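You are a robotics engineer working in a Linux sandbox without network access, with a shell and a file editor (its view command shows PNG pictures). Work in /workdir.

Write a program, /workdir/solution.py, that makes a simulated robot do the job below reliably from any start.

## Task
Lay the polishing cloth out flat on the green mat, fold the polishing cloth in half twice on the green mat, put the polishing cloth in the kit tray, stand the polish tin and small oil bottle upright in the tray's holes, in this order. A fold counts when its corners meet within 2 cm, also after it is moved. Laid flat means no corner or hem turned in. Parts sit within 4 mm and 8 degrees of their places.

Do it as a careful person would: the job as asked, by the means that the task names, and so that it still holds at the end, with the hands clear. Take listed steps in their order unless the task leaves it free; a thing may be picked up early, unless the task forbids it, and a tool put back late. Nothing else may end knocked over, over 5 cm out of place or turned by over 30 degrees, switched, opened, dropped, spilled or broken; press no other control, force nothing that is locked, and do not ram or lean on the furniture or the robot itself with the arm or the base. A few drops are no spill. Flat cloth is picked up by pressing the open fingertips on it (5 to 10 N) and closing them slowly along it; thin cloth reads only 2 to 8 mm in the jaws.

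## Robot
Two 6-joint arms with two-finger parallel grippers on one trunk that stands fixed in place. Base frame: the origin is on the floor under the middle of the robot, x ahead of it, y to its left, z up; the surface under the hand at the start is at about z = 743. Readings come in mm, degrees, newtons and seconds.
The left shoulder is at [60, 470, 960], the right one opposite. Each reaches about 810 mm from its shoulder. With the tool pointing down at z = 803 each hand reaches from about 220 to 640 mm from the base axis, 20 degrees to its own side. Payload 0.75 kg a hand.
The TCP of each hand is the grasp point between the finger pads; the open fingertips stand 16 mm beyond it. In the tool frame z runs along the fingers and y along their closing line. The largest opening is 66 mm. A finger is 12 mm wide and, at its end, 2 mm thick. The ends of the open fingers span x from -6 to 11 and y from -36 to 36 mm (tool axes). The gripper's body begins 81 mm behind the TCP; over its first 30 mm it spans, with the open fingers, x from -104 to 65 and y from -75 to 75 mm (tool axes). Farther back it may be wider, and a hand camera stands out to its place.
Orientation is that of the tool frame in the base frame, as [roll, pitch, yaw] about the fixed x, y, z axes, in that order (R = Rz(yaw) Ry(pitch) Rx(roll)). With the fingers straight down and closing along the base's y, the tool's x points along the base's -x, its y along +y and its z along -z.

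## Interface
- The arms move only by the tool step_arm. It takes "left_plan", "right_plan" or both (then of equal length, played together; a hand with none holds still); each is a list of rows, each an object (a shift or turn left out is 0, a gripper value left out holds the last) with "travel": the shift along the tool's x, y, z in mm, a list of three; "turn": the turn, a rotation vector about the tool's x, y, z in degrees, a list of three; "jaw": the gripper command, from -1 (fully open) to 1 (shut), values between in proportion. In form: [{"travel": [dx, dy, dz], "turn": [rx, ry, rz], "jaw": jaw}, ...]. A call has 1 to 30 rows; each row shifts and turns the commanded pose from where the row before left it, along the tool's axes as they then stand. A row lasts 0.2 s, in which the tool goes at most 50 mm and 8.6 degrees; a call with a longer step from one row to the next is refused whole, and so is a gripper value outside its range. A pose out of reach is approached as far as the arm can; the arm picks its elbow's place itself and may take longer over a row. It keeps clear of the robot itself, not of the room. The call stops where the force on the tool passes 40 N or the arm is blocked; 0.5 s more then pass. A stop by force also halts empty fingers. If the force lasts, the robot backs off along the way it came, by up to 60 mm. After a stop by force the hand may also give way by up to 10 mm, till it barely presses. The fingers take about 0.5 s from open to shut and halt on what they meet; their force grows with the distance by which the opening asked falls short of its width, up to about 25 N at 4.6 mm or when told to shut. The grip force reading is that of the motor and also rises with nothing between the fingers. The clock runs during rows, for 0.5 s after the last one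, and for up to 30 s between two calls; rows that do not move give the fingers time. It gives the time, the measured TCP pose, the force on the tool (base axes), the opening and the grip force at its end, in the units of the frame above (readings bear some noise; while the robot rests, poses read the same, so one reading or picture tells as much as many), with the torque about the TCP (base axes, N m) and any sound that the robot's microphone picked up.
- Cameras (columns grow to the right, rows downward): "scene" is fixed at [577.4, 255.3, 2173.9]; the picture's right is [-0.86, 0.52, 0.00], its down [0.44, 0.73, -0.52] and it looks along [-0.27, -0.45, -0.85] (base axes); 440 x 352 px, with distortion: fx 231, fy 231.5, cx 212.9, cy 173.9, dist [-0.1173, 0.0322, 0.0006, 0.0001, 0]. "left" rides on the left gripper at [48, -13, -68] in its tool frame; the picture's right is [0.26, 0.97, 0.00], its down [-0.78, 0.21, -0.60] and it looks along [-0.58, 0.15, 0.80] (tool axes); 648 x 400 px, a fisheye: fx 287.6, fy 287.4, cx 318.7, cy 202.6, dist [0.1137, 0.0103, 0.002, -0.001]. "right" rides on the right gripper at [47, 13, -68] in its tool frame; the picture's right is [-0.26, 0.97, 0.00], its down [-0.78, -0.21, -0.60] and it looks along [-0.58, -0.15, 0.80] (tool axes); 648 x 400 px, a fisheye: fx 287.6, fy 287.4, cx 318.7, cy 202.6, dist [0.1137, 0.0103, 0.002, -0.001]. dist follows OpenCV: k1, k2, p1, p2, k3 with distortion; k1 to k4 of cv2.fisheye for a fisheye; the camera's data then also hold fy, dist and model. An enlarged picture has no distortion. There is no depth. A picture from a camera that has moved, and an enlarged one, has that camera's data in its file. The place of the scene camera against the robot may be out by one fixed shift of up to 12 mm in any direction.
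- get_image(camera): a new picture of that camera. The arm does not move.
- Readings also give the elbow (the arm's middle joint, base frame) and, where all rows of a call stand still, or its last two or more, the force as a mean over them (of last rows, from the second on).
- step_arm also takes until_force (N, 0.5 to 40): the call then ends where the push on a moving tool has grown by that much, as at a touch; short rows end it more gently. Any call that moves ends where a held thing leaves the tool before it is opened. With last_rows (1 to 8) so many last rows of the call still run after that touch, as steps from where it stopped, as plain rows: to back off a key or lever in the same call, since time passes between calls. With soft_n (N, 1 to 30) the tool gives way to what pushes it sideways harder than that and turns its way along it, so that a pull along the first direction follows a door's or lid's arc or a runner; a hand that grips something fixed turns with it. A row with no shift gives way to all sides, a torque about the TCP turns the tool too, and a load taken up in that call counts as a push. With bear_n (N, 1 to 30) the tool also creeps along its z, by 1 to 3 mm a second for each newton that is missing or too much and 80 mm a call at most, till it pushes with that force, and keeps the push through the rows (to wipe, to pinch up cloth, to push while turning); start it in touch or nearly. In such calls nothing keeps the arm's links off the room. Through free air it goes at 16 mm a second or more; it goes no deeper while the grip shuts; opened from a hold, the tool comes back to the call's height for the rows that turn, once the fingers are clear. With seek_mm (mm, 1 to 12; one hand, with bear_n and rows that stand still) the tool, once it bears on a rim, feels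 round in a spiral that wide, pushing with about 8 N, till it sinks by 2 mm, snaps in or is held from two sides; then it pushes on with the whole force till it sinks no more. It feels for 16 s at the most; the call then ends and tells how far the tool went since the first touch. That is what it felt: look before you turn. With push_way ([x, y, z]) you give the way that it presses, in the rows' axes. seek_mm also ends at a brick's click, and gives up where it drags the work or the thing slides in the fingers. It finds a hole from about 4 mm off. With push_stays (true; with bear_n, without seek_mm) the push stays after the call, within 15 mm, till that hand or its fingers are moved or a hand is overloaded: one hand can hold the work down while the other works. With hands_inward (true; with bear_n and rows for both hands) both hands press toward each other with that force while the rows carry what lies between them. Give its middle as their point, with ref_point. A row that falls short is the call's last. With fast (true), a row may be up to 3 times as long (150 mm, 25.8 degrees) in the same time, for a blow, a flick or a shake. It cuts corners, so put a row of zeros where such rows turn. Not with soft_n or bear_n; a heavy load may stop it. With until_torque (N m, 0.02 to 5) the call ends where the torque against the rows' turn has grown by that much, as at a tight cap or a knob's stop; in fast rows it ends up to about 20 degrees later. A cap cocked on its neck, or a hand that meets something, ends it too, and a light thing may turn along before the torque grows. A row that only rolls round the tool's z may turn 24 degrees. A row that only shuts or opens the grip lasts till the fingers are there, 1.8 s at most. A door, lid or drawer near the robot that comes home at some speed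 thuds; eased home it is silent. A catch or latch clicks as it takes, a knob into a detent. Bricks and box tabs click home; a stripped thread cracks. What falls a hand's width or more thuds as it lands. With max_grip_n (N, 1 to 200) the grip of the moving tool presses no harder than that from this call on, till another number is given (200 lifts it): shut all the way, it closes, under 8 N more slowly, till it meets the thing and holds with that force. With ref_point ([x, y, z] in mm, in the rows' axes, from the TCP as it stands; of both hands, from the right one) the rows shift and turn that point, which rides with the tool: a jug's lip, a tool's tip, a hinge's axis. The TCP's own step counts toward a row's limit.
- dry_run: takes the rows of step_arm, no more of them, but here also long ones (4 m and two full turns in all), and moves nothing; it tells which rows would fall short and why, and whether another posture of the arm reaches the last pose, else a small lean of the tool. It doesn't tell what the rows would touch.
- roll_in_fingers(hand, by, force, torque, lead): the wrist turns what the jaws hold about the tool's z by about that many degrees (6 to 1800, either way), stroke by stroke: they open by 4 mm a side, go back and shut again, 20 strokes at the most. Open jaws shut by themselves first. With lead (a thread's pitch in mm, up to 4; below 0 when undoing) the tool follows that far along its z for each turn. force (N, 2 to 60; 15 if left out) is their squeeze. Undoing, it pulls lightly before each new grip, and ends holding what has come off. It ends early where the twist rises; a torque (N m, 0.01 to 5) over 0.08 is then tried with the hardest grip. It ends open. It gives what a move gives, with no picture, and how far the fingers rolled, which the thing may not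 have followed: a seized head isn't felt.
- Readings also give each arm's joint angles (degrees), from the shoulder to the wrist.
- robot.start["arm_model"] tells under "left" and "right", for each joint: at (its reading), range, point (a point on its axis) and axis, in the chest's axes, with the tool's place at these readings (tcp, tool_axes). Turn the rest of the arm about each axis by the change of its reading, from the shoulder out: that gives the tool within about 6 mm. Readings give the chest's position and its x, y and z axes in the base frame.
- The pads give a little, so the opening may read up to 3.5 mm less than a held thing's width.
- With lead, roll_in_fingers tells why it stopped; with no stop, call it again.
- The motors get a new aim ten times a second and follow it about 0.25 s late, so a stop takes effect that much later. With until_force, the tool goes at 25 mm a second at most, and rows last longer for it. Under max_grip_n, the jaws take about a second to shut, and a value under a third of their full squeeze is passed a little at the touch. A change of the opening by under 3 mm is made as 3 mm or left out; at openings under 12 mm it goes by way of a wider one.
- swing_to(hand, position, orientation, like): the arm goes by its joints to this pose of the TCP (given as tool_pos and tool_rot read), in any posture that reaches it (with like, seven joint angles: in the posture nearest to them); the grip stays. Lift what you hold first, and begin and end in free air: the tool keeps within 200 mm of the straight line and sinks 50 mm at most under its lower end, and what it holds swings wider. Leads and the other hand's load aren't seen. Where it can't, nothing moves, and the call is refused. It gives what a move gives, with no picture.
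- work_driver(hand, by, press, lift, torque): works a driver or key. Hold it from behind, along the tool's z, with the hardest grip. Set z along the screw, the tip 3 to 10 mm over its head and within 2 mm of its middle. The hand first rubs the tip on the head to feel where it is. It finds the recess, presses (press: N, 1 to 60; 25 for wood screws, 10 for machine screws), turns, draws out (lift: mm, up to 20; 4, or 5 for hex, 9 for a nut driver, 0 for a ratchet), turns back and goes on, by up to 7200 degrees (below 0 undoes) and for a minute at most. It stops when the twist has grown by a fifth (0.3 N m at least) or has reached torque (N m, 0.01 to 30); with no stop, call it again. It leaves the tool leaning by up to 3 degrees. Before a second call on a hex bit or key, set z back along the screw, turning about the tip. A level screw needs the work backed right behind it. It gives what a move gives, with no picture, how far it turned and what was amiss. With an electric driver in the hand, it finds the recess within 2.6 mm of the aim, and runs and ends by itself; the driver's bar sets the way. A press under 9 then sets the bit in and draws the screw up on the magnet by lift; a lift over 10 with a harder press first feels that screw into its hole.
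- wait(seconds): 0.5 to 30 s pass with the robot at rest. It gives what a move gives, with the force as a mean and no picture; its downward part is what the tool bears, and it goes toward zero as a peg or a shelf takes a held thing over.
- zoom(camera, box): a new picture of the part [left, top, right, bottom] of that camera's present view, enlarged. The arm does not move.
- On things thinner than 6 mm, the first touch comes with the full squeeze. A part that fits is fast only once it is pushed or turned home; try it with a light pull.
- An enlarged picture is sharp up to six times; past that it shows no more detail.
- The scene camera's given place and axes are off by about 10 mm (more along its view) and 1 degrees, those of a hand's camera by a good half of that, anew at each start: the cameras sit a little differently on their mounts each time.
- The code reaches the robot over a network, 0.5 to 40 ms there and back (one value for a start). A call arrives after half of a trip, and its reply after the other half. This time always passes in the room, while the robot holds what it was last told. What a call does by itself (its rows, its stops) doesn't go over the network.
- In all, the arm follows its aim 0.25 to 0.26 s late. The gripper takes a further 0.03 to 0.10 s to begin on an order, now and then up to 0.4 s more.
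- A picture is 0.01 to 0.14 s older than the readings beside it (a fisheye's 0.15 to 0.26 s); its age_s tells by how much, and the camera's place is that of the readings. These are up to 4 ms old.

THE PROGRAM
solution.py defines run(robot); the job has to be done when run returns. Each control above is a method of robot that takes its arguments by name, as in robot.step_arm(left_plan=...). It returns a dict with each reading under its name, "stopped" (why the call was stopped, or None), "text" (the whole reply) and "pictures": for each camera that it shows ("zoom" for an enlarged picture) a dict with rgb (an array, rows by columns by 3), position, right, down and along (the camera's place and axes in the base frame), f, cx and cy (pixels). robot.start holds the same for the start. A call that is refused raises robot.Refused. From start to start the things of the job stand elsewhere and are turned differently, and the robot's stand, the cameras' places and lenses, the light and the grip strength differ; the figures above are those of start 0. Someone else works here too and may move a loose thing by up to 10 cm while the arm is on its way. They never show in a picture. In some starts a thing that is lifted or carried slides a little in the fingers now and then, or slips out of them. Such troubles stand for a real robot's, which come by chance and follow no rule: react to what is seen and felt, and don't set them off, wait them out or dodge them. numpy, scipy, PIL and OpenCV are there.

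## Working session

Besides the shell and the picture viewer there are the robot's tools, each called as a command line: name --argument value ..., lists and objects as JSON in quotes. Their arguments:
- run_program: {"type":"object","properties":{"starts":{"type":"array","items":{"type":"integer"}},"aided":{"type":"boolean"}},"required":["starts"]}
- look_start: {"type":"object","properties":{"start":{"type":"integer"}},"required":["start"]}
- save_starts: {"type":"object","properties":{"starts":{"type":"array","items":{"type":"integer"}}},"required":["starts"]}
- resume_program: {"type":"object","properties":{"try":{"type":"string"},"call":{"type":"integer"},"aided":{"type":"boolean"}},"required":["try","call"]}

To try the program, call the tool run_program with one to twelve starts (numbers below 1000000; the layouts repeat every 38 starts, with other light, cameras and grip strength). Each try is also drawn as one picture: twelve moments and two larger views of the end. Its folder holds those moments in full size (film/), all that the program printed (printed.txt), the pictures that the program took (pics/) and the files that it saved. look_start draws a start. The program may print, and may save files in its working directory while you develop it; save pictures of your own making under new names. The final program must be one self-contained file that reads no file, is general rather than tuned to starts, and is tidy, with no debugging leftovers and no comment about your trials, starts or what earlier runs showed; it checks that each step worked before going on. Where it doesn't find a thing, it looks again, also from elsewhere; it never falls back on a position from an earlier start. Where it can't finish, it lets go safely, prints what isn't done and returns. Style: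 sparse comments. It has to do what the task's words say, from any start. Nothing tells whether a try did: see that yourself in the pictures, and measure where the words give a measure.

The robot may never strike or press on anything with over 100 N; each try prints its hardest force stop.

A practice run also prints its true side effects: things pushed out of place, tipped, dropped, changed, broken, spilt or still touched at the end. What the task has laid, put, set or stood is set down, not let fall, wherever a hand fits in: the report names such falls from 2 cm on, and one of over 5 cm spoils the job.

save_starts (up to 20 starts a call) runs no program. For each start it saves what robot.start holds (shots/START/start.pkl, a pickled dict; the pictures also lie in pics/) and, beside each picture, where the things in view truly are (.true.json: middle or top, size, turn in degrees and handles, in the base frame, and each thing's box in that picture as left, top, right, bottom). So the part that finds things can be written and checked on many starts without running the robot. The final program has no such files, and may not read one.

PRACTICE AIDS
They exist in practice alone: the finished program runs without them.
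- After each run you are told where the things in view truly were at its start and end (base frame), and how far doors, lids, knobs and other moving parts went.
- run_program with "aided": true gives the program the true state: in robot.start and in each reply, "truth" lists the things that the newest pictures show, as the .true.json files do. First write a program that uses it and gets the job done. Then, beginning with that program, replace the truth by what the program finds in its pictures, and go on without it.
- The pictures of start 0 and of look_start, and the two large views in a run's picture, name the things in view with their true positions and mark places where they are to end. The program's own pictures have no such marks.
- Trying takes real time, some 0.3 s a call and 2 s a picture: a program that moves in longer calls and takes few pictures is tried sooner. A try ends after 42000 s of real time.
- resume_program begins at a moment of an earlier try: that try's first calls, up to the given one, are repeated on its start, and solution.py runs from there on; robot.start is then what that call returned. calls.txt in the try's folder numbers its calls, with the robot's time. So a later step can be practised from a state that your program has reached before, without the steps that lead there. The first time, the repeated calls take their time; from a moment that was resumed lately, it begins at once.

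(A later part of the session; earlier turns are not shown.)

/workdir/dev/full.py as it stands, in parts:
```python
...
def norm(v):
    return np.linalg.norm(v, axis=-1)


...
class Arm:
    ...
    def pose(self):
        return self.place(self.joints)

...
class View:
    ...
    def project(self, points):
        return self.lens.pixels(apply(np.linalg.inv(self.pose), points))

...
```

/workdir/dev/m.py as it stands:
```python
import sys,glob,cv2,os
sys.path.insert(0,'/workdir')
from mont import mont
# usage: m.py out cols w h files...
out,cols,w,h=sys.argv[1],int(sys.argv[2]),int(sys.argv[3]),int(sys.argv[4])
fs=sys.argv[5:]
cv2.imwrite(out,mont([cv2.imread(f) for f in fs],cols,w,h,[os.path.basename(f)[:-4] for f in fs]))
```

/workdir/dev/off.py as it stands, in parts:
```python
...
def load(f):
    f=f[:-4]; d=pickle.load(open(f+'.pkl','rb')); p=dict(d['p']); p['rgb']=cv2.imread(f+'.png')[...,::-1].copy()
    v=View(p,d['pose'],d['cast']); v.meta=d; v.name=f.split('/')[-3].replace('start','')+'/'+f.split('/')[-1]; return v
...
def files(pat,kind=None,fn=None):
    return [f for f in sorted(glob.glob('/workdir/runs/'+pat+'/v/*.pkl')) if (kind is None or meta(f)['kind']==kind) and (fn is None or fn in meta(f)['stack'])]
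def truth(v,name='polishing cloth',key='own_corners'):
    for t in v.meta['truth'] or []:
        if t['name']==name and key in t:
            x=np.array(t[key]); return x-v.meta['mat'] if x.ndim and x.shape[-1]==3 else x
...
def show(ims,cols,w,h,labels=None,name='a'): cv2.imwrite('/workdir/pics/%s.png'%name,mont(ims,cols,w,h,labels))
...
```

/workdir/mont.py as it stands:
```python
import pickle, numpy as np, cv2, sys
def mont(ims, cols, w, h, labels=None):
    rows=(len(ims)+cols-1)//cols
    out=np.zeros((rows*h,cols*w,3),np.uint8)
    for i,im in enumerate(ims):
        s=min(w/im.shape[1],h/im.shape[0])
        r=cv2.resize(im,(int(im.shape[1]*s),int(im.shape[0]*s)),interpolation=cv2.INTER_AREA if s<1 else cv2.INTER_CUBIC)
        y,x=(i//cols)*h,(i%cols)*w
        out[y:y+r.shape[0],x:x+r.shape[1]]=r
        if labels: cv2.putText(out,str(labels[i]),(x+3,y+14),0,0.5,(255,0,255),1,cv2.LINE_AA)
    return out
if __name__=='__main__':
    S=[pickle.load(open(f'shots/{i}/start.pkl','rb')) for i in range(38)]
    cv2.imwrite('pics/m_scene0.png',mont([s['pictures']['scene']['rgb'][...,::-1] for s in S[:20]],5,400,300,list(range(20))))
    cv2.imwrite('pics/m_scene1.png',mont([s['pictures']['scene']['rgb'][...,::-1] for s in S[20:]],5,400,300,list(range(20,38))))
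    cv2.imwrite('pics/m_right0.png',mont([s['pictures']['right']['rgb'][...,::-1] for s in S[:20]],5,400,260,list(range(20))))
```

```bash
cd /workdir && for s in 1 2 3 7; do echo == $s; tail -22 runs/013_start$s/log.txt | cut -c1-220; done; ls runs/013_*/s/*rel.png | wc -l
```

```text
== 1
[142 t267 r804] pinch (True, [1.3, 1.8], [('right', [40, -132, 0], 48, 0)])
[142 t267 r804] take ('right', '[  42 -135    2] in130 tip0 c0.00 p1.00 s1')
[145 t276 r844] drape (True, 416, 411, [0.6, 1.8])
[155 t289 r894] take (None, None)
[158 t302 r942] Traceback (most recent call last):
  File "solution.py", line 1256, in run
    try: f(robot)
         ~^^^^^^^
  File "solution.py", line 1300, in run
    P=W.spread(); checkpoint(rig,'flat')
  File "solution.py", line 1114, in spread
    self.release([hand for hand in HANDS if self.arms[hand].gap < 20] or HANDS)
    ~~~~~~~~~~~~^^^^^^^^^^^^^^^^^^^^^^^^^^^^^^^^^^^^^^^^^^^^^^^^^^^^^^^^^^^^^^^
  File "solution.py", line 1285, in rel_
    return _rel(s,hands,*a,**k)
  File "solution.py", line 995, in release
    self.rig.move({hand: shifted(T, 50 * UP) for hand, T in poses.items()}, 90, ease=True)
    ~~~~~~~~~~~~~^^^^^^^^^^^^^^^^^^^^^^^^^^^^^^^^^^^^^^^^^^^^^^^^^^^^^^^^^^^^^^^^^^^^^^^^^
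  File "solution.py", line 577, in move
    raise Failure("a move was out of reach or in the way of something")
devmod.Failure: a move was out of reach or in the way of something

== 2
[724 t1429 r5807] pinch (True, [2.1, 0.7], [('left', [-55, 91, 0], -46, 0)])
[724 t1429 r5807] take ('left', '[-53  93   2] in-134 tip0 c0.00 p0.97 s1')
[727 t1438 r5844] drape (True, 430, 424, [2.7, 0.7])
[737 t1451 r5884] take (None, None)
[740 t1462 r5913] Traceback (most recent call last):
  File "solution.py", line 1256, in run
    try: f(robot)
         ~^^^^^^^
  File "solution.py", line 1300, in run
    P=W.spread(); checkpoint(rig,'flat')
  File "solution.py", line 1114, in spread
    self.release([hand for hand in HANDS if self.arms[hand].gap < 20] or HANDS)
    ~~~~~~~~~~~~^^^^^^^^^^^^^^^^^^^^^^^^^^^^^^^^^^^^^^^^^^^^^^^^^^^^^^^^^^^^^^^
  File "solution.py", line 1285, in rel_
    return _rel(s,hands,*a,**k)
  File "solution.py", line 995, in release
    self.rig.move({hand: shifted(T, 50 * UP) for hand, T in poses.items()}, 90, ease=True)
    ~~~~~~~~~~~~~^^^^^^^^^^^^^^^^^^^^^^^^^^^^^^^^^^^^^^^^^^^^^^^^^^^^^^^^^^^^^^^^^^^^^^^^^
  File "solution.py", line 577, in move
    raise Failure("a move was out of reach or in the way of something")
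devmod.Failure: a move was out of reach or in the way of something

== 3
[34 t38 r37] patch NOTFLAT [ 68.9 252.   58.  255.5] [121.2  75.6 119.1 111.8] 148.22617852457776 443 997 [-36.8 -19.3] [[-126, 58, 1], [-55, -16, 1], [45, -121, 1], [-124, -1, 5]] 0.21
[40 t55 r102] pinch (True, [0.7, 66.0], [('left', [-113, -5, 0], -53, 0)])
[40 t55 r102] take ('left', '[-123    1    2] in-31 tip1 c0.41 p0.93 s0')
[43 t62 r135] Traceback (most recent call last):
  File "solution.py", line 1256, in run
    try: f(robot)
         ~^^^^^^^
  File "solution.py", line 1300, in run
    P=W.spread(); checkpoint(rig,'flat')
  File "solution.py", line 1114, in spread
    self.release([hand for hand in HANDS if self.arms[hand].gap < 20] or HANDS)
    ~~~~~~~~~~~~^^^^^^^^^^^^^^^^^^^^^^^^^^^^^^^^^^^^^^^^^^^^^^^^^^^^^^^^^^^^^^^
  File "solution.py", line 1285, in rel_
    return _rel(s,hands,*a,**k)
  File "solution.py", line 995, in release
    self.rig.move({hand: shifted(T, 50 * UP) for hand, T in poses.items()}, 90, ease=True)
    ~~~~~~~~~~~~~^^^^^^^^^^^^^^^^^^^^^^^^^^^^^^^^^^^^^^^^^^^^^^^^^^^^^^^^^^^^^^^^^^^^^^^^^
  File "solution.py", line 577, in move
    raise Failure("a move was out of reach or in the way of something")
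devmod.Failure: a move was out of reach or in the way of something

== 7
[168 t323 r1156] pinch (True, [1.9, 1.5], [('left', [157, 174, 0], -80, 6), ('right', [161, -126, 0], 88, 0)])
[169 t327 r1171] STOP stopped in row 16 (left hand): the held thing left the tool; the commanded pose is now the measured one
[169 t327 r1171] drape (False, 334, 340, [0.8, 1.5])
[170 t327 r1172] snap rel [[256, -3, 76], [243, -179, 0], [186, -167, 29], [244, -162, 340]] 0.13 gaps [0.8, 1.5]
[171 t329 r1177] Traceback (most recent call last):
  File "solution.py", line 1256, in run
    try: f(robot)
         ~^^^^^^^
  File "solution.py", line 1300, in run
    P=W.spread(); checkpoint(rig,'flat')
  File "solution.py", line 1114, in spread
    self.release([hand for hand in HANDS if self.arms[hand].gap < 20] or HANDS)
    ~~~~~~~~~~~~^^^^^^^^^^^^^^^^^^^^^^^^^^^^^^^^^^^^^^^^^^^^^^^^^^^^^^^^^^^^^^^
  File "solution.py", line 1285, in rel_
    return _rel(s,hands,*a,**k)
  File "solution.py", line 995, in release
    self.rig.move({hand: shifted(T, 50 * UP) for hand, T in poses.items()}, 90, ease=True)
    ~~~~~~~~~~~~~^^^^^^^^^^^^^^^^^^^^^^^^^^^^^^^^^^^^^^^^^^^^^^^^^^^^^^^^^^^^^^^^^^^^^^^^^
  File "solution.py", line 577, in move
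    raise Failure("a move was out of reach or in the way of something")
devmod.Failure: a move was out of reach or in the way of something

44
```

```bash
cd /workdir && grep -h "drape\|snap rel\|patch" runs/013_start{0,9,26,5,18,25}/log.txt | cut -c1-230
```

```text
[34 t40 r38] patch NOTFLAT [ 84.  235.7  65.1 232.3] [127.4 107.3 118.4  58.1] 159.93748778819804 409 1183 [ 56.5 -13.7] [[-6, 93, 8], [31, -16, 1], [118, -86, 4], [-21, 45, 6]] 0.24
[59 t93 r286] drape (True, 416, 408, [2.0, 2.6])
[78 t135 r507] drape (True, 334, 334, [2.6, 2.4])
[79 t135 r507] snap rel [[-192, 192, 17], [56, 6, 1], [-184, -153, 24], [-21, -6, 1]] 0.36 gaps [2.6, 2.4]
[87 t145 r524] patch NOTFLAT [113.5 270.6 125.2 335.7] [ 68.3 173.  160.7  16.5] 196.82987578109172 456 0 [-130.1   25.6] [[-195, 192, 12], [59, 6, 1], [-194, -153, 23], [-21, -6, 1]] 0.39
[112 t202 r705] drape (True, 416, 409, [1.5, 2.2])
[130 t238 r860] drape (True, 334, 297, [1.8, 2.2])
[131 t238 r860] snap rel [[-186, 169, 17], [-184, -131, 11], [77, -147, 17], [93, 171, 1]] 0.88 gaps [1.8, 2.2]
[139 t246 r877] patch NOTFLAT [278.8 320.6 292.  329.5] [ 88.5 111.3  99.   77.3] 310.0048386719149 344 1604 [-55.6  15.7] [[-189, 163, 30], [-170, -131, 2], [77, -144, 17], [93, 171, 1]] 0.89
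[147 t268 r952] drape (True, 334, 312, [1.8, 1.5])
[148 t268 r953] snap rel [[65, 172, 1], [62, -133, 6], [-185, -137, 20], [-186, 183, 11]] 0.86 gaps [1.8, 1.5]
[156 t276 r968] patch NOTFLAT [291.4 325.7 287.3 331.1] [ 89.7 121.5  93.7  74.8] 313.59209173702067 376 0 [-64.2  19.3] [[65, 172, 1], [61, -133, 6], [-220, -139, 6], [-193, 184, 12]] 0.91
[181 t331 r1157] drape (True, 383, 380, [1.5, 2.2])
[210 t393 r1380] drape (True, 410, 410, [2.2, 2.0])
[239 t461 r1598] drape (True, 413, 402, [3.3, 2.0])
[280 t536 r1904] patch NOTFLAT [192.5 407.2  25.2 399.3] [ 70.7  59.  166.7 119.2] 194.27815111329426 441 1667 [  -5.9 -119.1] [[0, 59, 1], [-61, -53, 1], [-75, -287, 27], [-112, 6, 12]] 0.28
[352 t691 r2655] patch NOTFLAT [ 99.1 294.8   9.9 331.8] [ 66.4 104.   87.   56.9] 182.57875013264825 731 0 [-67.5 135.1] [[-76, 262, -2], [-39, -3, 1], [-145, -22, 1], [-62, 208, 9]] 0.33
[388 t774 r3044] drape (True, 379, 378, [1.5, 2.6])
[417 t831 r3316] drape (True, 385, 382, [1.5, 1.8])
[448 t902 r3601] drape (True, 334, 310, [1.5, 2.2])
[449 t902 r3602] snap rel [[65, -176, 12], [-188, -138, 23], [-193, 173, 14], [97, 111, 22]] 0.87 gaps [1.5, 2.2]
[457 t910 r3616] patch NOTFLAT [269.5 296.5 314.5 332.9] [ 80.3 104.  115.3  95.8] 306.8191649815898 337 822 [-57.5  -6.4] [[65, -176, 12], [-175, -135, 19], [-204, 169, 1], [98, 111, 22]] 0.87
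[482 t967 r3801] drape (True, 420, 413, [1.8, 1.8])
[511 t1029 r4058] drape (True, 430, 422, [2.0, 1.8])
[552 t1118 r4535] drape (True, 414, 393, [2.2, 1.5])
[581 t1176 r4799] drape (True, 388, 372, [1.8, 1.5])
[599 t1197 r4848] patch NOTFLAT [ 87.1 335.5  12.6 315.2] [ 48.3  79.1 105.3 118.7] 182.43080880158374 441 464 [-171.4  -17.6] [[-126, -265, 24], [-160, -11, 9], [-171, 137, 12], [-36, -40, 12]] 0.38
[624 t1254 r5033] drape (True, 413, 411, [2.0, 1.3])
[642 t1288 r5189] drape (True, 334, 305, [2.0, 1.8])
[643 t1288 r5190] snap rel [[71, -82, 13], [-188, -134, 26], [-189, 175, 27], [-26, 109, 12]] 0.56 gaps [2.0, 1.8]
[651 t1296 r5206] patch NOTFLAT [284.8 252.1 161.3 318.2] [ 71.1  91.4 144.  104. ] 253.1955765806346 397 549 [-89.9  22.9] [[71, -82, 13], [-174, -134, 17], [-195, 162, 3], [-25, 109, 12]] 0.59
[676 t1354 r5366] drape (True, 415, 408, [2.9, 1.5])
[694 t1394 r5490] drape (True, 334, 333, [2.0, 1.5])
[695 t1394 r5491] snap rel [[-181, -151, 14], [-16, 29, 9], [-186, 186, 26], [34, 23, 15]] 0.37 gaps [2.0, 1.5]
[703 t1401 r5504] patch NOTFLAT [ 99.5 270.2 142.8 358.5] [ 33.5 168.1 161.   40.2] 197.24603925047518 511 0 [-142.3   16.1] [[-187, -161, 16], [-16, 29, 10], [-197, 206, 13], [35, 24, 13]] 0.39
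[728 t1454 r5703] drape (True, 395, 396, [2.4, 1.1])
[757 t1510 r5953] drape (True, 409, 405, [2.4, 2.2])
[775 t1545 r6059] drape (True, 334, 332, [2.4, 1.8])
[776 t1545 r6060] snap rel [[53, 23, 15], [-193, -152, 20], [11, 35, 12], [-179, 195, 15]] 0.45 gaps [2.4, 1.8]
[34 t39 r38] patch NOTFLAT [ 93.2 241.3  61.9 248.2] [124.5  72.8 116.2  87.2] 158.53706191297982 356 1034 [39.9 39.8] [[-71, 90, 1], [13, 12, 1], [156, -8, 10], [-60, 42, 25]] 0.25
[59 t97 r303] drape (True, 334, 314, [1.6, 2.1])
[60 t97 r303] snap rel [[-49, 87, 26], [-25, 183, 15], [61, -79, 1], [-168, -194, 10]] 0.57 gaps [1.6, 2.1]
[68 t105 r321] patch NOTFLAT [258.7 282.  165.2 312. ] [100.8  95.9 106.6 127.5] 251.86702840983375 373 2257 [-88.4  32.2] [[-49, 108, 28], [-21, 190, 14], [49, -83, 1], [-205, -138, 1]] 0.59
[76 t128 r396] drape (True, 334, 312, [1.3, 2.1])
[77 t128 r396] snap rel [[122, 144, 1], [-160, 117, 33], [-159, -201, 11], [128, -179, 1]] 0.9 gaps [1.3, 2.1]
[85 t135 r411] patch NOTFLAT [308.4 325.3 322.8 316.3] [79.3 99.4 99.1 98.3] 322.8745886563388 68 0 [-33.5 -14.6] [[128, 146, 1], [-197, 145, 1], [-187, -164, 13], [120, -180, 1]] 0.95
[93 t161 r497] drape (True, 334, 295, [2.1, 1.8])
[94 t161 r498] snap rel [[-163, 123, 9], [-169, -184, 1], [119, -203, 14], [141, 108, 3]] 0.92 gaps [2.1, 1.8]
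[102 t171 r512] patch NOTFLAT [308.4 312.5 318.1 315.5] [ 56.   97.   87.1 106.8] 319.8280788173546 63 0 [-22.6 -38.5] [[-173, 126, 2], [-186, -188, 1], [117, -203, 14], [142, 108, 3]] 0.95
[138 t254 r810] drape (True, 399, 396, [2.1, 1.8])
[156 t292 r982] drape (True, 334, 331, [2.1, 2.1])
[157 t292 r983] snap rel [[-157, 146, 13], [67, -56, 30], [-164, -213, 17], [42, -61, 20]] 0.38 gaps [2.1, 2.1]
[165 t299 r998] patch NOTFLAT [281.9  47.1 263.6 292.3] [ 89.5  94.4 159.8  75.5] 207.26553017807856 594 1733 [-35.7 -10.1] [[-162, 138, 1], [95, -30, 17], [-160, -217, 13], [76, -32, 24]] 0.42
[190 t356 r1167] drape (True, 334, 302, [2.1, 1.3])
[191 t356 r1168] snap rel [[40, 102, 5], [-164, 124, 2], [-165, -184, 7], [106, -164, 1]] 0.83 gaps [2.1, 1.3]
[199 t364 r1183] patch NOTFLAT [283.2 313.9 238.9 303. ] [ 56.5 119.5 140.6 108.8] 301.51616872068405 416 1184 [-48.1 -25.6] [[39, 103, 6], [-155, 120, 14], [-167, -185, 4], [105, -164, 1]] 0.84
[224 t426 r1368] drape (True, 398, 392, [1.6, 2.3])
[253 t493 r1614] drape (True, 398, 379, [2.6, 2.3])
[289 t564 r1932] drape (True, 417, 417, [1.0, 2.3])
[319 t625 r2252] drape (True, 419, 417, [1.8, 2.3])
[337 t664 r2448] drape (True, 334, 336, [1.0, 2.3])
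[338 t664 r2449] snap rel [[96, -43, 1], [-164, 141, 19], [44, -63, 1], [-150, -206, 11]] 0.44 gaps [1.0, 2.3]
[346 t671 r2469] patch NOTFLAT [233.9 290.3  32.5 329.7] [114.7 106.9 117.5 104.5] 217.23259423944648 397 0 [-62.3   4.3] [[96, -43, 1], [-155, 155, 14], [44, -64, 1], [-143, -211, 1]] 0.49
[371 t734 r2774] drape (True, 414, 411, [2.1, 2.1])
[389 t774 r2982] drape (True, 334, 300, [2.3, 2.1])
[390 t774 r2983] snap rel [[-143, -183, 2], [-163, 119, 19], [105, 117, 1], [67, -186, 12]] 0.83 gaps [2.3, 2.1]
[398 t782 r3002] patch NOTFLAT [258.1 311.6 280.6 313. ] [ 55.2 149.9 102.1 100.5] 299.4060787626063 367 1328 [-42.2 -34.9] [[-138, -180, 3], [-153, 123, 11], [105, 117, 1], [67, -186, 12]] 0.83
[407 t799 r3031] snap rel [[-128, -173, 3], [-144, 130, 11], [107, 123, 1], [74, -176, 12]] 0.82 gaps [34.1, 66.0]
[415 t806 r3039] patch NOTFLAT [261.3 303.8 274.  313.8] [ 64.3 139.9 115.4  94.9] 298.47948003171007 357 1300 [-34.5 -26.3] [[-128, -173, 3], [-144, 130, 11], [107, 123, 1], [74, -176, 12]] 0.82
[451 t887 r3418] drape (True, 391, 395, [1.8, 2.1])
[492 t977 r3795] drape (True, 394, 382, [2.1, 2.1])
[510 t1013 r3951] drape (True, 334, 270, [2.1, 2.1])
[511 t1013 r3952] snap rel [[60, -169, 1], [72, 106, 10], [-158, 104, 11], [-171, -167, 30]] 0.64 gaps [2.1, 2.1]
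[519 t1021 r3969] patch NOTFLAT [241.1 309.8 243.3 283.4] [ 59.9  94.2 121.6  91.4] 265.36390108679063 638 1213 [-57.4 -30.5] [[59, -169, 1], [72, 106, 9], [-152, 108, 27], [-172, -168, 28]] 0.64
[544 t1075 r4221] drape (True, 400, 399, [2.1, 1.3])
[573 t1132 r4535] drape (True, 398, 391, [2.1, 1.8])
[591 t1176 r4766] drape (True, 334, 290, [2.1, 2.6])
[592 t1176 r4766] snap rel [[-156, -180, 7], [-136, 117, 27], [59, 149, 8], [84, -152, 13]] 0.77 gaps [2.1, 2.6]
[34 t40 r38] patch NOTFLAT [263.5  88.8 241.4  68. ] [ 90.3 152.6 115.2 105.8] 170.28211884986632 285 884 [-21.    6.9] [[-128, 60, 1], [-51, 8, 1], [94, -41, 1], [-118, -17, 1]] 0.27
[59 t104 r293] drape (True, 410, 404, [2.0, 2.3])
[77 t142 r461] drape (True, 334, 335, [1.9, 1.0])
[78 t142 r461] snap rel [[-114, -221, 3], [84, -67, 1], [-101, 115, 9], [134, -56, 1]] 0.37 gaps [1.9, 1.0]
[86 t150 r477] patch NOTFLAT [245.6 294.   15.  330.4] [109.6 106.  106.7  74.8] 189.97631431312695 391 0 [-33.1  -6. ] [[-125, -214, 11], [84, -67, 1], [-100, 123, 10], [134, -57, 1]] 0.36
[111 t210 r715] drape (True, 408, 403, [2.8, 2.8])
[140 t267 r987] drape (True, 417, 405, [2.8, 2.3])
[169 t328 r1195] drape (True, 395, 395, [2.8, 1.3])
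[187 t367 r1333] drape (True, 334, 300, [3.0, 1.6])
[188 t367 r1333] snap rel [[-108, -203, 16], [139, -222, 1], [152, 99, 12], [-103, 107, 13]] 0.85 gaps [3.0, 1.6]
[196 t376 r1349] patch NOTFLAT [274.5 317.9 272.2 299.1] [121.5 105.  107.7 105.2] 302.9917490625776 322 1525 [ 14.4 -49.6] [[-96, -199, 14], [139, -222, 1], [151, 98, 12], [-86, 99, 21]] 0.86
[204 t405 r1432] drape (True, 334, 311, [2.1, 1.8])
[205 t405 r1432] snap rel [[121, -209, 1], [-107, -217, 11], [-107, 105, 22], [146, 92, 2]] 0.83 gaps [2.1, 1.8]
[213 t411 r1443] patch NOTFLAT [289.8 276.8 320.5 296.6] [105.8 123.3 105.3 102.6] 306.9185559721015 639 0 [ 17.5 -50.8] [[121, -210, 1], [-110, -217, 10], [-135, 95, 1], [144, 92, 2]] 0.87
[238 t473 r1642] drape (True, 334, 333, [2.0, 2.0])
[239 t473 r1643] snap rel [[-115, -229, 7], [-59, -147, 17], [-104, 123, 12], [-28, -130, 13]] 0.31 gaps [2.0, 2.0]
[247 t480 r1655] patch NOTFLAT [136.4 308.1  31.4 352.9] [ 73.9 116.  150.8  81.2] 182.56231812726304 600 1360 [-50.8 -38.1] [[-105, -244, 3], [-58, -147, 17], [-115, 120, 1], [-28, -130, 13]] 0.34
[283 t565 r2090] drape (True, 334, 331, [1.8, 1.9])
[284 t565 r2090] snap rel [[-5, -123, 15], [-28, -181, 11], [148, -36, 12], [-113, 114, 11]] 0.54 gaps [1.8, 1.9]
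[292 t573 r2111] patch NOTFLAT [ 93.8 279.3 311.5 284. ] [121.4  53.7  96.8 110.9] 236.1927179233094 479 1977 [-37.9 -72.9] [[-5, -123, 15], [-27, -181, 10], [147, -36, 12], [-113, 117, 9]] 0.55
[328 t661 r2531] drape (True, 334, 296, [8.5, 2.1])
[329 t661 r2532] snap rel [[172, -227, 1], [145, 58, 13], [-106, 116, 16], [-116, -201, 9]] 0.89 gaps [8.5, 2.1]
[337 t670 r2550] patch NOTFLAT [291.5 312.2 278.9 321.7] [105.2 104.3 129.3  86.1] 316.7522691315723 151 0 [ 24.3 -58.7] [[172, -227, 1], [145, 58, 13], [-121, 114, 6], [-122, -198, 11]] 0.93
[380 t766 r3009] drape (True, 334, 332, [1.9, 1.8])
[381 t766 r3009] snap rel [[-108, -222, 22], [42, -96, 6], [-111, 126, 19], [43, -76, 1]] 0.3 gaps [1.9, 1.8]
[389 t773 r3024] patch NOTFLAT [343.3  66.7 325.6   5.5] [ 47.5  76.5 172.5  61.9] 175.69291391516052 632 0 [-72.8 -38.3] [[-109, -231, 7], [42, -96, 5], [-119, 126, 16], [43, -76, 1]] 0.31
[461 t930 r3720] patch NOTFLAT [121.6 302.1  83.1 271.4] [ 88.4 119.5  80.6 157.8] 200.85069081285232 402 1675 [ 21.2 125.5] [[-7, -31, 8], [34, -4, 11], [-70, 202, 25], [69, 125, 18]] 0.38
[470 t947 r3756] snap rel [[-21, -33, 12], [29, -7, 10], [-71, 202, 23], [69, 124, 17]] 0.39 gaps [34.0, 66.0]
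[478 t954 r3764] patch NOTFLAT [128.3 304.4  84.3 276. ] [ 98.6 132.1  81.1 152.5] 204.3966731627499 409 1799 [ 16.4 122.7] [[-21, -33, 12], [29, -7, 10], [-71, 202, 23], [69, 124, 17]] 0.39
[34 t39 r37] patch NOTFLAT [ 84.4 270.   40.1 284.3] [127.9 108.8 147.4  86.8] 182.71015297459525 317 851 [110.7 -24.1] [[32, 91, 1], [91, -25, 1], [176, -124, 1], [-14, -47, 1]] 0.3
[42 t60 r111] drape (True, 334, 336, [1.7, 2.2])
[43 t60 r112] snap rel [[-183, 193, 10], [74, 35, 1], [-100, -193, 1], [-36, -56, 1]] 0.62 gaps [1.7, 2.2]
[51 t67 r131] patch NOTFLAT [298.4 309.9 381.6 107.2] [127.4  98.9  48.4  73.8] 259.99423070522164 461 0 [-99.7 -33.8] [[-176, 197, 8], [74, 35, 1], [-100, -193, 1], [-36, -56, 1]] 0.64
[76 t132 r390] drape (True, 334, 292, [1.8, 2.0])
[77 t132 r390] snap rel [[84, 180, 1], [-183, 171, 25], [-188, -127, 5], [81, -141, 4]] 0.89 gaps [1.8, 2.0]
[85 t140 r403] patch NOTFLAT [288.2 320.  291.4 326.7] [87.3 98.4 97.3 95.8] 308.84138323741524 345 1577 [-60.7  20.8] [[82, 180, 1], [-175, 171, 16], [-186, -133, 4], [81, -141, 4]] 0.88
[111 t193 r590] drape (True, 416, 410, [1.5, 1.7])
[147 t266 r883] drape (True, 418, 401, [1.5, 1.5])
[165 t304 r1032] drape (True, 334, 330, [1.5, 1.5])
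[166 t304 r1032] snap rel [[57, 25, 2], [-192, 191, 16], [36, 11, 1], [-181, -147, 18]] 0.44 gaps [1.5, 1.5]
[174 t311 r1048] patch NOTFLAT [ 33.  391.4  16.9 388.4] [108.5 131.9 126.1  76.2] 226.38683707318322 417 0 [-174.9   27.7] [[58, 24, 1], [-179, 211, 15], [37, 9, 1], [-178, -166, 8]] 0.48
[199 t368 r1214] drape (True, 414, 409, [2.0, 1.5])
[217 t403 r1336] drape (True, 334, 309, [2.0, 1.5])
[218 t403 r1337] snap rel [[-188, 172, 7], [64, 205, 9], [111, -108, 1], [-189, -141, 16]] 0.88 gaps [2.0, 1.5]
[226 t410 r1351] patch flat [317.6 314.2 311.7 322.9] [108.6 103.9 110.6  65.8] 320.40599245332476 2 0 [-63.6  34.1] [[-225, 160, 30], [64, 205, 9], [111, -108, 1], [-202, -137, 11]] 0.95
[234 t428 r1393] snap rel [[-234, 167, 14], [-211, 177, 26], [-181, -138, 12], [-193, -143, 4]] 0.48 gaps [1.5, 1.5]
[242 t434 r1406] patch NOTFLAT [155.9 329.  153.6 319.7] [104.8  94.1 100.2  91.2] 231.3482223834884 334 0 [-140.1   20.9] [[-235, 164, 11], [-236, 160, 16], [-206, -145, 16], [-192, -143, 9]] 0.49
[265 t468 r1494] patch NOTFLAT [ 23.6 282.5 156.1 267.5] [ 67.2 158.5 102.7  89.9] 181.98351573700296 499 1988 [-162.8   30.8] [[-231, 150, 9], [-232, 146, 14], [-214, 99, 17], [-230, -16, 1]] 0.3
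[34 t39 r37] patch NOTFLAT [ 60.2 306.5   9.7 293.2] [163.1  97.7 116.2 118.5] 176.79649317789082 322 1075 [  5.8 -44.9] [[-92, 54, 1], [-9, -56, 1], [94, -155, 1], [-93, -59, 1]] 0.28
[59 t96 r276] drape (True, 414, 402, [1.8, 1.3])
[88 t154 r498] drape (True, 426, 420, [2.1, 1.0])
[155 t303 r1084] drape (True, 402, 396, [1.3, 1.0])
[173 t335 r1193] drape (True, 334, 308, [1.6, 1.0])
[174 t335 r1194] snap rel [[-175, -138, 17], [-192, 176, 3], [91, 193, 1], [87, -126, 1]] 0.89 gaps [1.6, 1.0]
[182 t344 r1213] patch flat [316.2 314.3 321.6 330.2] [ 80.2 116.5 106.3 101.4] 325.562589988469 24 0 [-66.6  25.8] [[-222, -136, 19], [-223, 177, 12], [91, 193, 1], [87, -126, 1]] 0.98
[188 t361 r1247] snap rel [[-214, -137, 19], [-215, 177, 11], [98, 189, 1], [83, -123, 13]] 0.98 gaps [0.0, 1.3]
[196 t371 r1259] patch NOTFLAT [304.3 320.9 312.4 317.4] [120.  119.2 109.6 122. ] 321.8182717000388 160 0 [-58.7  26.6] [[-214, -137, 19], [-214, 177, 11], [99, 189, 1], [91, -125, 1]] 0.98
[219 t402 r1333] patch NOTFLAT [321.6 155.  319.1 130.1] [101.2 117.7 107.1 132.4] 227.20695411892657 199 2343 [-61.3 103.8] [[-101, 38, 18], [-211, 172, 11], [97, 188, 1], [-54, 29, 4]] 0.48
[34 t37 r36] patch NOTFLAT [ 66.9 251.2  61.7 260. ] [132.9 111.4 110.1 104.7] 163.3585014622747 369 1410 [-7.1 15.3] [[-121, 57, 1], [-40, -18, 1], [94, -22, 6], [-121, -12, 1]] 0.25
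[78 t139 r435] drape (True, 334, 323, [1.1, 1.9])
[79 t139 r435] snap rel [[121, 82, 1], [89, -241, 5], [-197, -208, 2], [-188, 109, 16]] 0.93 gaps [1.1, 1.9]
[87 t147 r450] patch flat [312.2 323.5 318.9 322.4] [ 99.3 101.  100.4 101.1] 325.15688521081637 4 0 [-53.2 -64.5] [[121, 82, 1], [85, -241, 5], [-223, -204, 15], [-198, 110, 13]] 0.99
[93 t157 r474] snap rel [[142, 68, 1], [76, -240, 19], [-215, -195, 14], [-175, 120, 13]] 0.97 gaps [0.0, 1.5]
[101 t167 r485] patch NOTFLAT [309.7 313.4 318.9 320.1] [112.8  97.9 105.7 109.5] 323.82557033069514 78 0 [-39.3 -63.8] [[142, 67, 1], [85, -241, 12], [-216, -195, 14], [-175, 120, 13]] 0.98
[124 t202 r536] patch NOTFLAT [368.2 380.8 318.5 329.6] [ 80.7  59.7 106.6 105.6] 333.3736642267952 107 3976 [-26.  -87.8] [[141, 66, 1], [86, -243, 12], [-212, -201, 14], [-176, 115, 13]] 0.97
```

```bash
cd /workdir && cat dev/t7.py dev/t9.py dev/t12.py && cd dev && python3 t9.py 013
```

```text
from off import *
def ortho(M):
    g=np.moveaxis(np.mgrid[:720,:720],0,-1)+M.origin; v=M.view
    return cv2.remap(v.rgb,v.project(np.dstack([g,np.full((720,720),2.)])).astype(np.float32),None,1)[::-1,::-1,::-1].copy()
def px(M,p): return tuple(int(x) for x in (719-(p[:2]-M.origin))[::-1])
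def draw(M,H,half=170):
    im=ortho(M)
    for h in H:
        if h.tip:
            cv2.line(im,px(M,h.point),px(M,h.point[:2]-h.inward*10),(255,255,255) if h.sure else (255,0,0),1)
            if h.corner>.1: cv2.putText(im,'%d/%d z%d'%(h.corner*10,h.plain*10,h.point[2]),px(M,h.point[:2]-h.inward*18+[0,25]),0,.4,(255,255,255) if h.sure else (255,150,0),1,cv2.LINE_AA)
        elif h.sure and h.hem>.7 and h.plain>.6: cv2.circle(im,px(M,h.point),1,(255,255,0),-1)
    t=truth(M.view)
    for c in ([] if t is None else t): cv2.circle(im,px(M,c),3,(255,0,255),1)
    return im[360-half:360+half,360-half:360+half]
if __name__=='__main__':
    ims=[]
    for d in sorted(glob.glob('/workdir/runs/007_*')):
        V=[load(f) for f in files(d.split('/')[-1],'zoom')[:2]]; c=truth(V[0],key='centre'); t=time.time(); M=[ClothMap(v,c) for v in V]; H=matched_holds(*M); print(time.time()-t)
        ims.append(draw(M[1],H))
    show(ims,3,500,500)
from t7 import *
ims=[];L=[]
for d in sorted(glob.glob('/workdir/runs/%s_*'%sys.argv[1]),key=lambda d:int(d.split('start')[1])):
    V=[load(f) for f in files(d.split('/')[-1],'zoom')[:2]]; c=truth(V[0],key='centre'); M=[ClothMap(v,c) for v in V]; H=matched_holds(*M)
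    ims.append(draw(M[0],H)); L.append(d.split('start')[1])
show(ims,4,440,440,L)
from t7 import *
import re
ims=[];L=[]
for d in sorted(glob.glob('/workdir/runs/%s_*'%sys.argv[1]),key=lambda d:d.split('start')[1].zfill(5)):
    F=files(d.split('/')[-1],'zoom'); ll=open(d+'/log.txt').read().split('\n')
    for j,l in enumerate(ll):
        m=re.match(r'\[(\d+) .*drape \(True, (\d+)',l)
        if m and int(m[2])>315:
            V=[load(f) for f in F if int(os.path.basename(f)[:4])>int(m[1])][:2]; M=[ClothMap(v,np.zeros(2)) for v in V]; H=matched_holds(*M)
            ims.append(draw(M[1],H,250)); L.append(d.split('start')[1]+' '+m[2]+' '+[x for x in ll[j:] if 'take' in x][0].split('take')[1][:22])
n=int(np.ceil(len(ims)**.5)); show(ims,n,1500//n,1500//n,L)
```

View /workdir/pics/a.png

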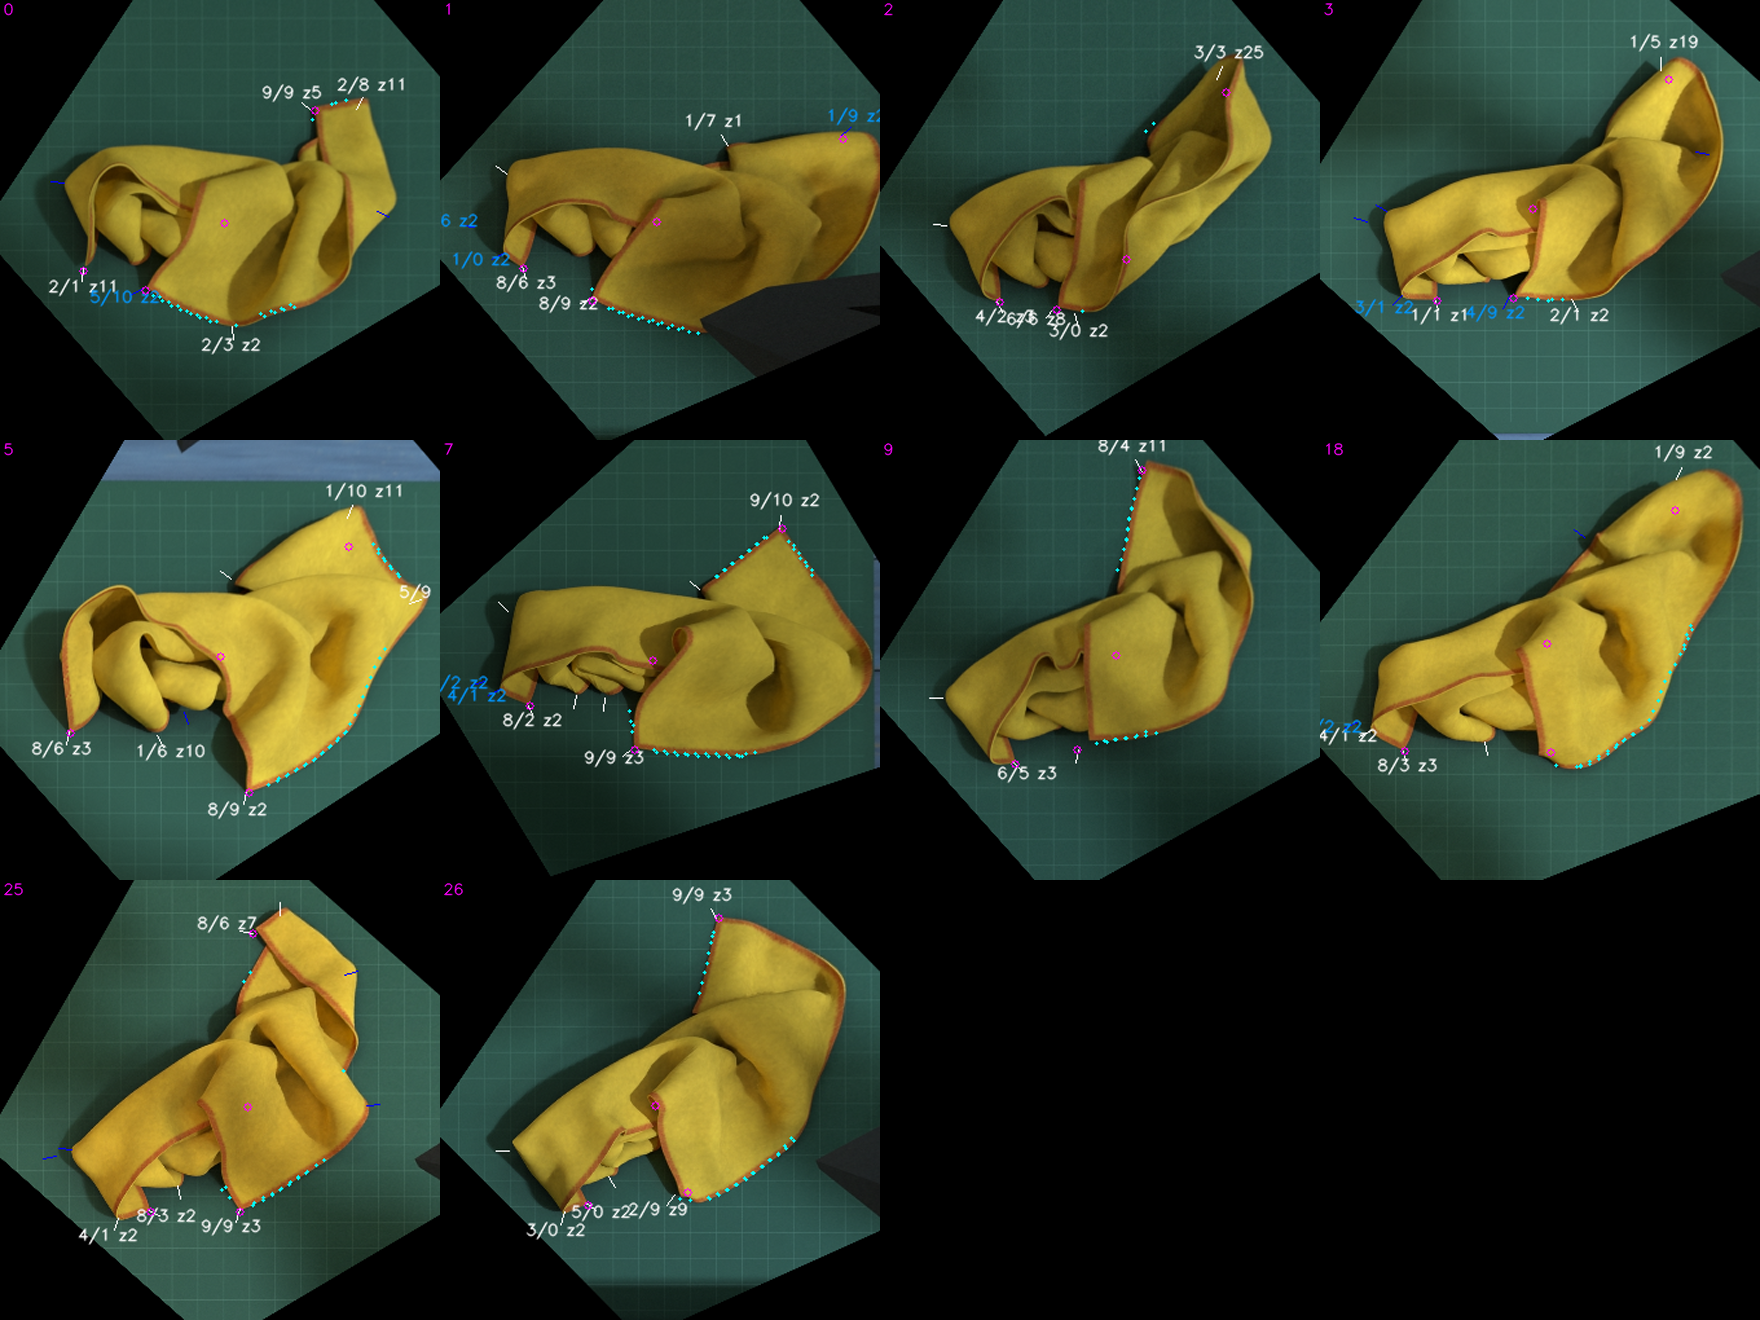

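```bash
cd /workdir && python3 dev/m.py pics/a.png 4 450 400 runs/013_start0/s/{0131,0148,0449}_rel.png runs/013_start9/s/{0060,0077,0094,0191,0390}_rel.png runs/013_start26/s/{0188,0205,0329}_rel.png runs/013_start5/s/{0077,0218}_rel.png runs/013_start18/s/0174_rel.png runs/013_start25/s/0079_rel.png runs/013_start5/s/0234_rel.png
```

```text
(no output)
```

View /workdir/pics/a.png

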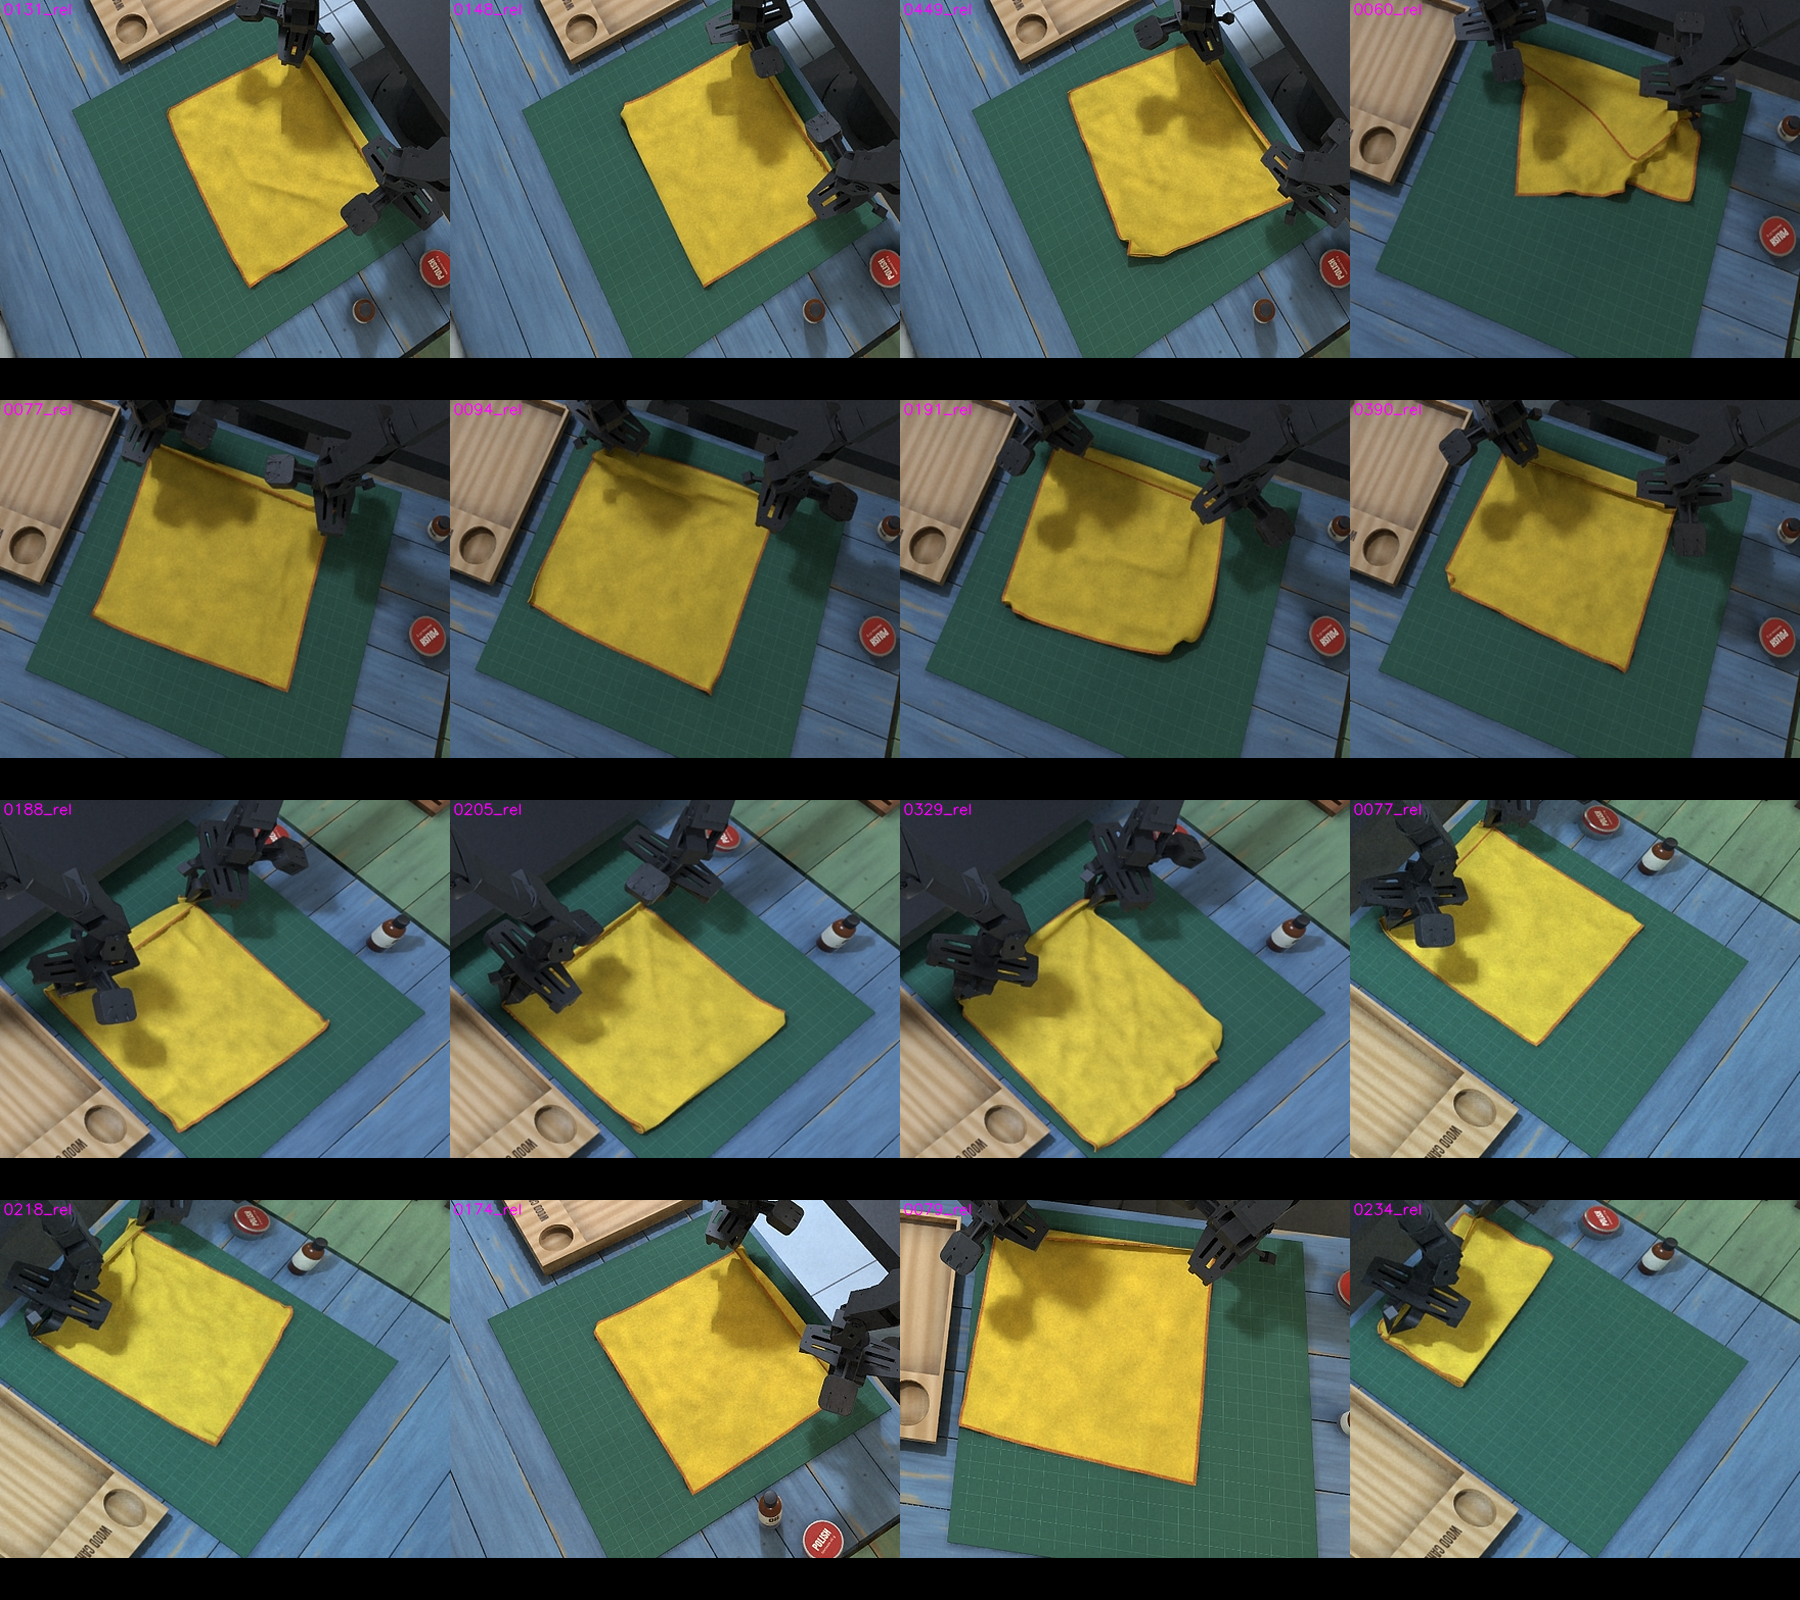

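```bash
cd /workdir/dev && cat > t19.py <<'E'
from off import *
# t19.py run:call ... : raw crops round the true corners in the last two zooms before that call
ims=[];L=[]
for a in sys.argv[1:]:
    d,n=a.split(':'); F=[f for f in files(d,'zoom') if int(os.path.basename(f)[:4])<=int(n)][-2:]
    V=[load(f) for f in F]; C=truth(V[-1])
    for c in C:
        for v in V:
            u=v.project(c); r=norm(v.project(c+[0,0,1e-3]+v.pose[:3,0]*35)-u)
            M=np.array([[r/110,0,u[0]-r],[0,r/110,u[1]-r]])
            ims.append(cv2.warpAffine(v.rgb,M,(220,220),flags=cv2.WARP_INVERSE_MAP|cv2.INTER_CUBIC)[::-1,::-1,::-1].copy()); L.append('%s %s z%d'%(d[-2:],n,c[2]))
show(ims,8,220,220,L)
E
python3 t19.py 013_start9:85 013_start9:102 013_start9:199 013_start9:398 013_start26:196 013_start26:337 013_start18:182 013_start25:87
```

```text
(no output)
```

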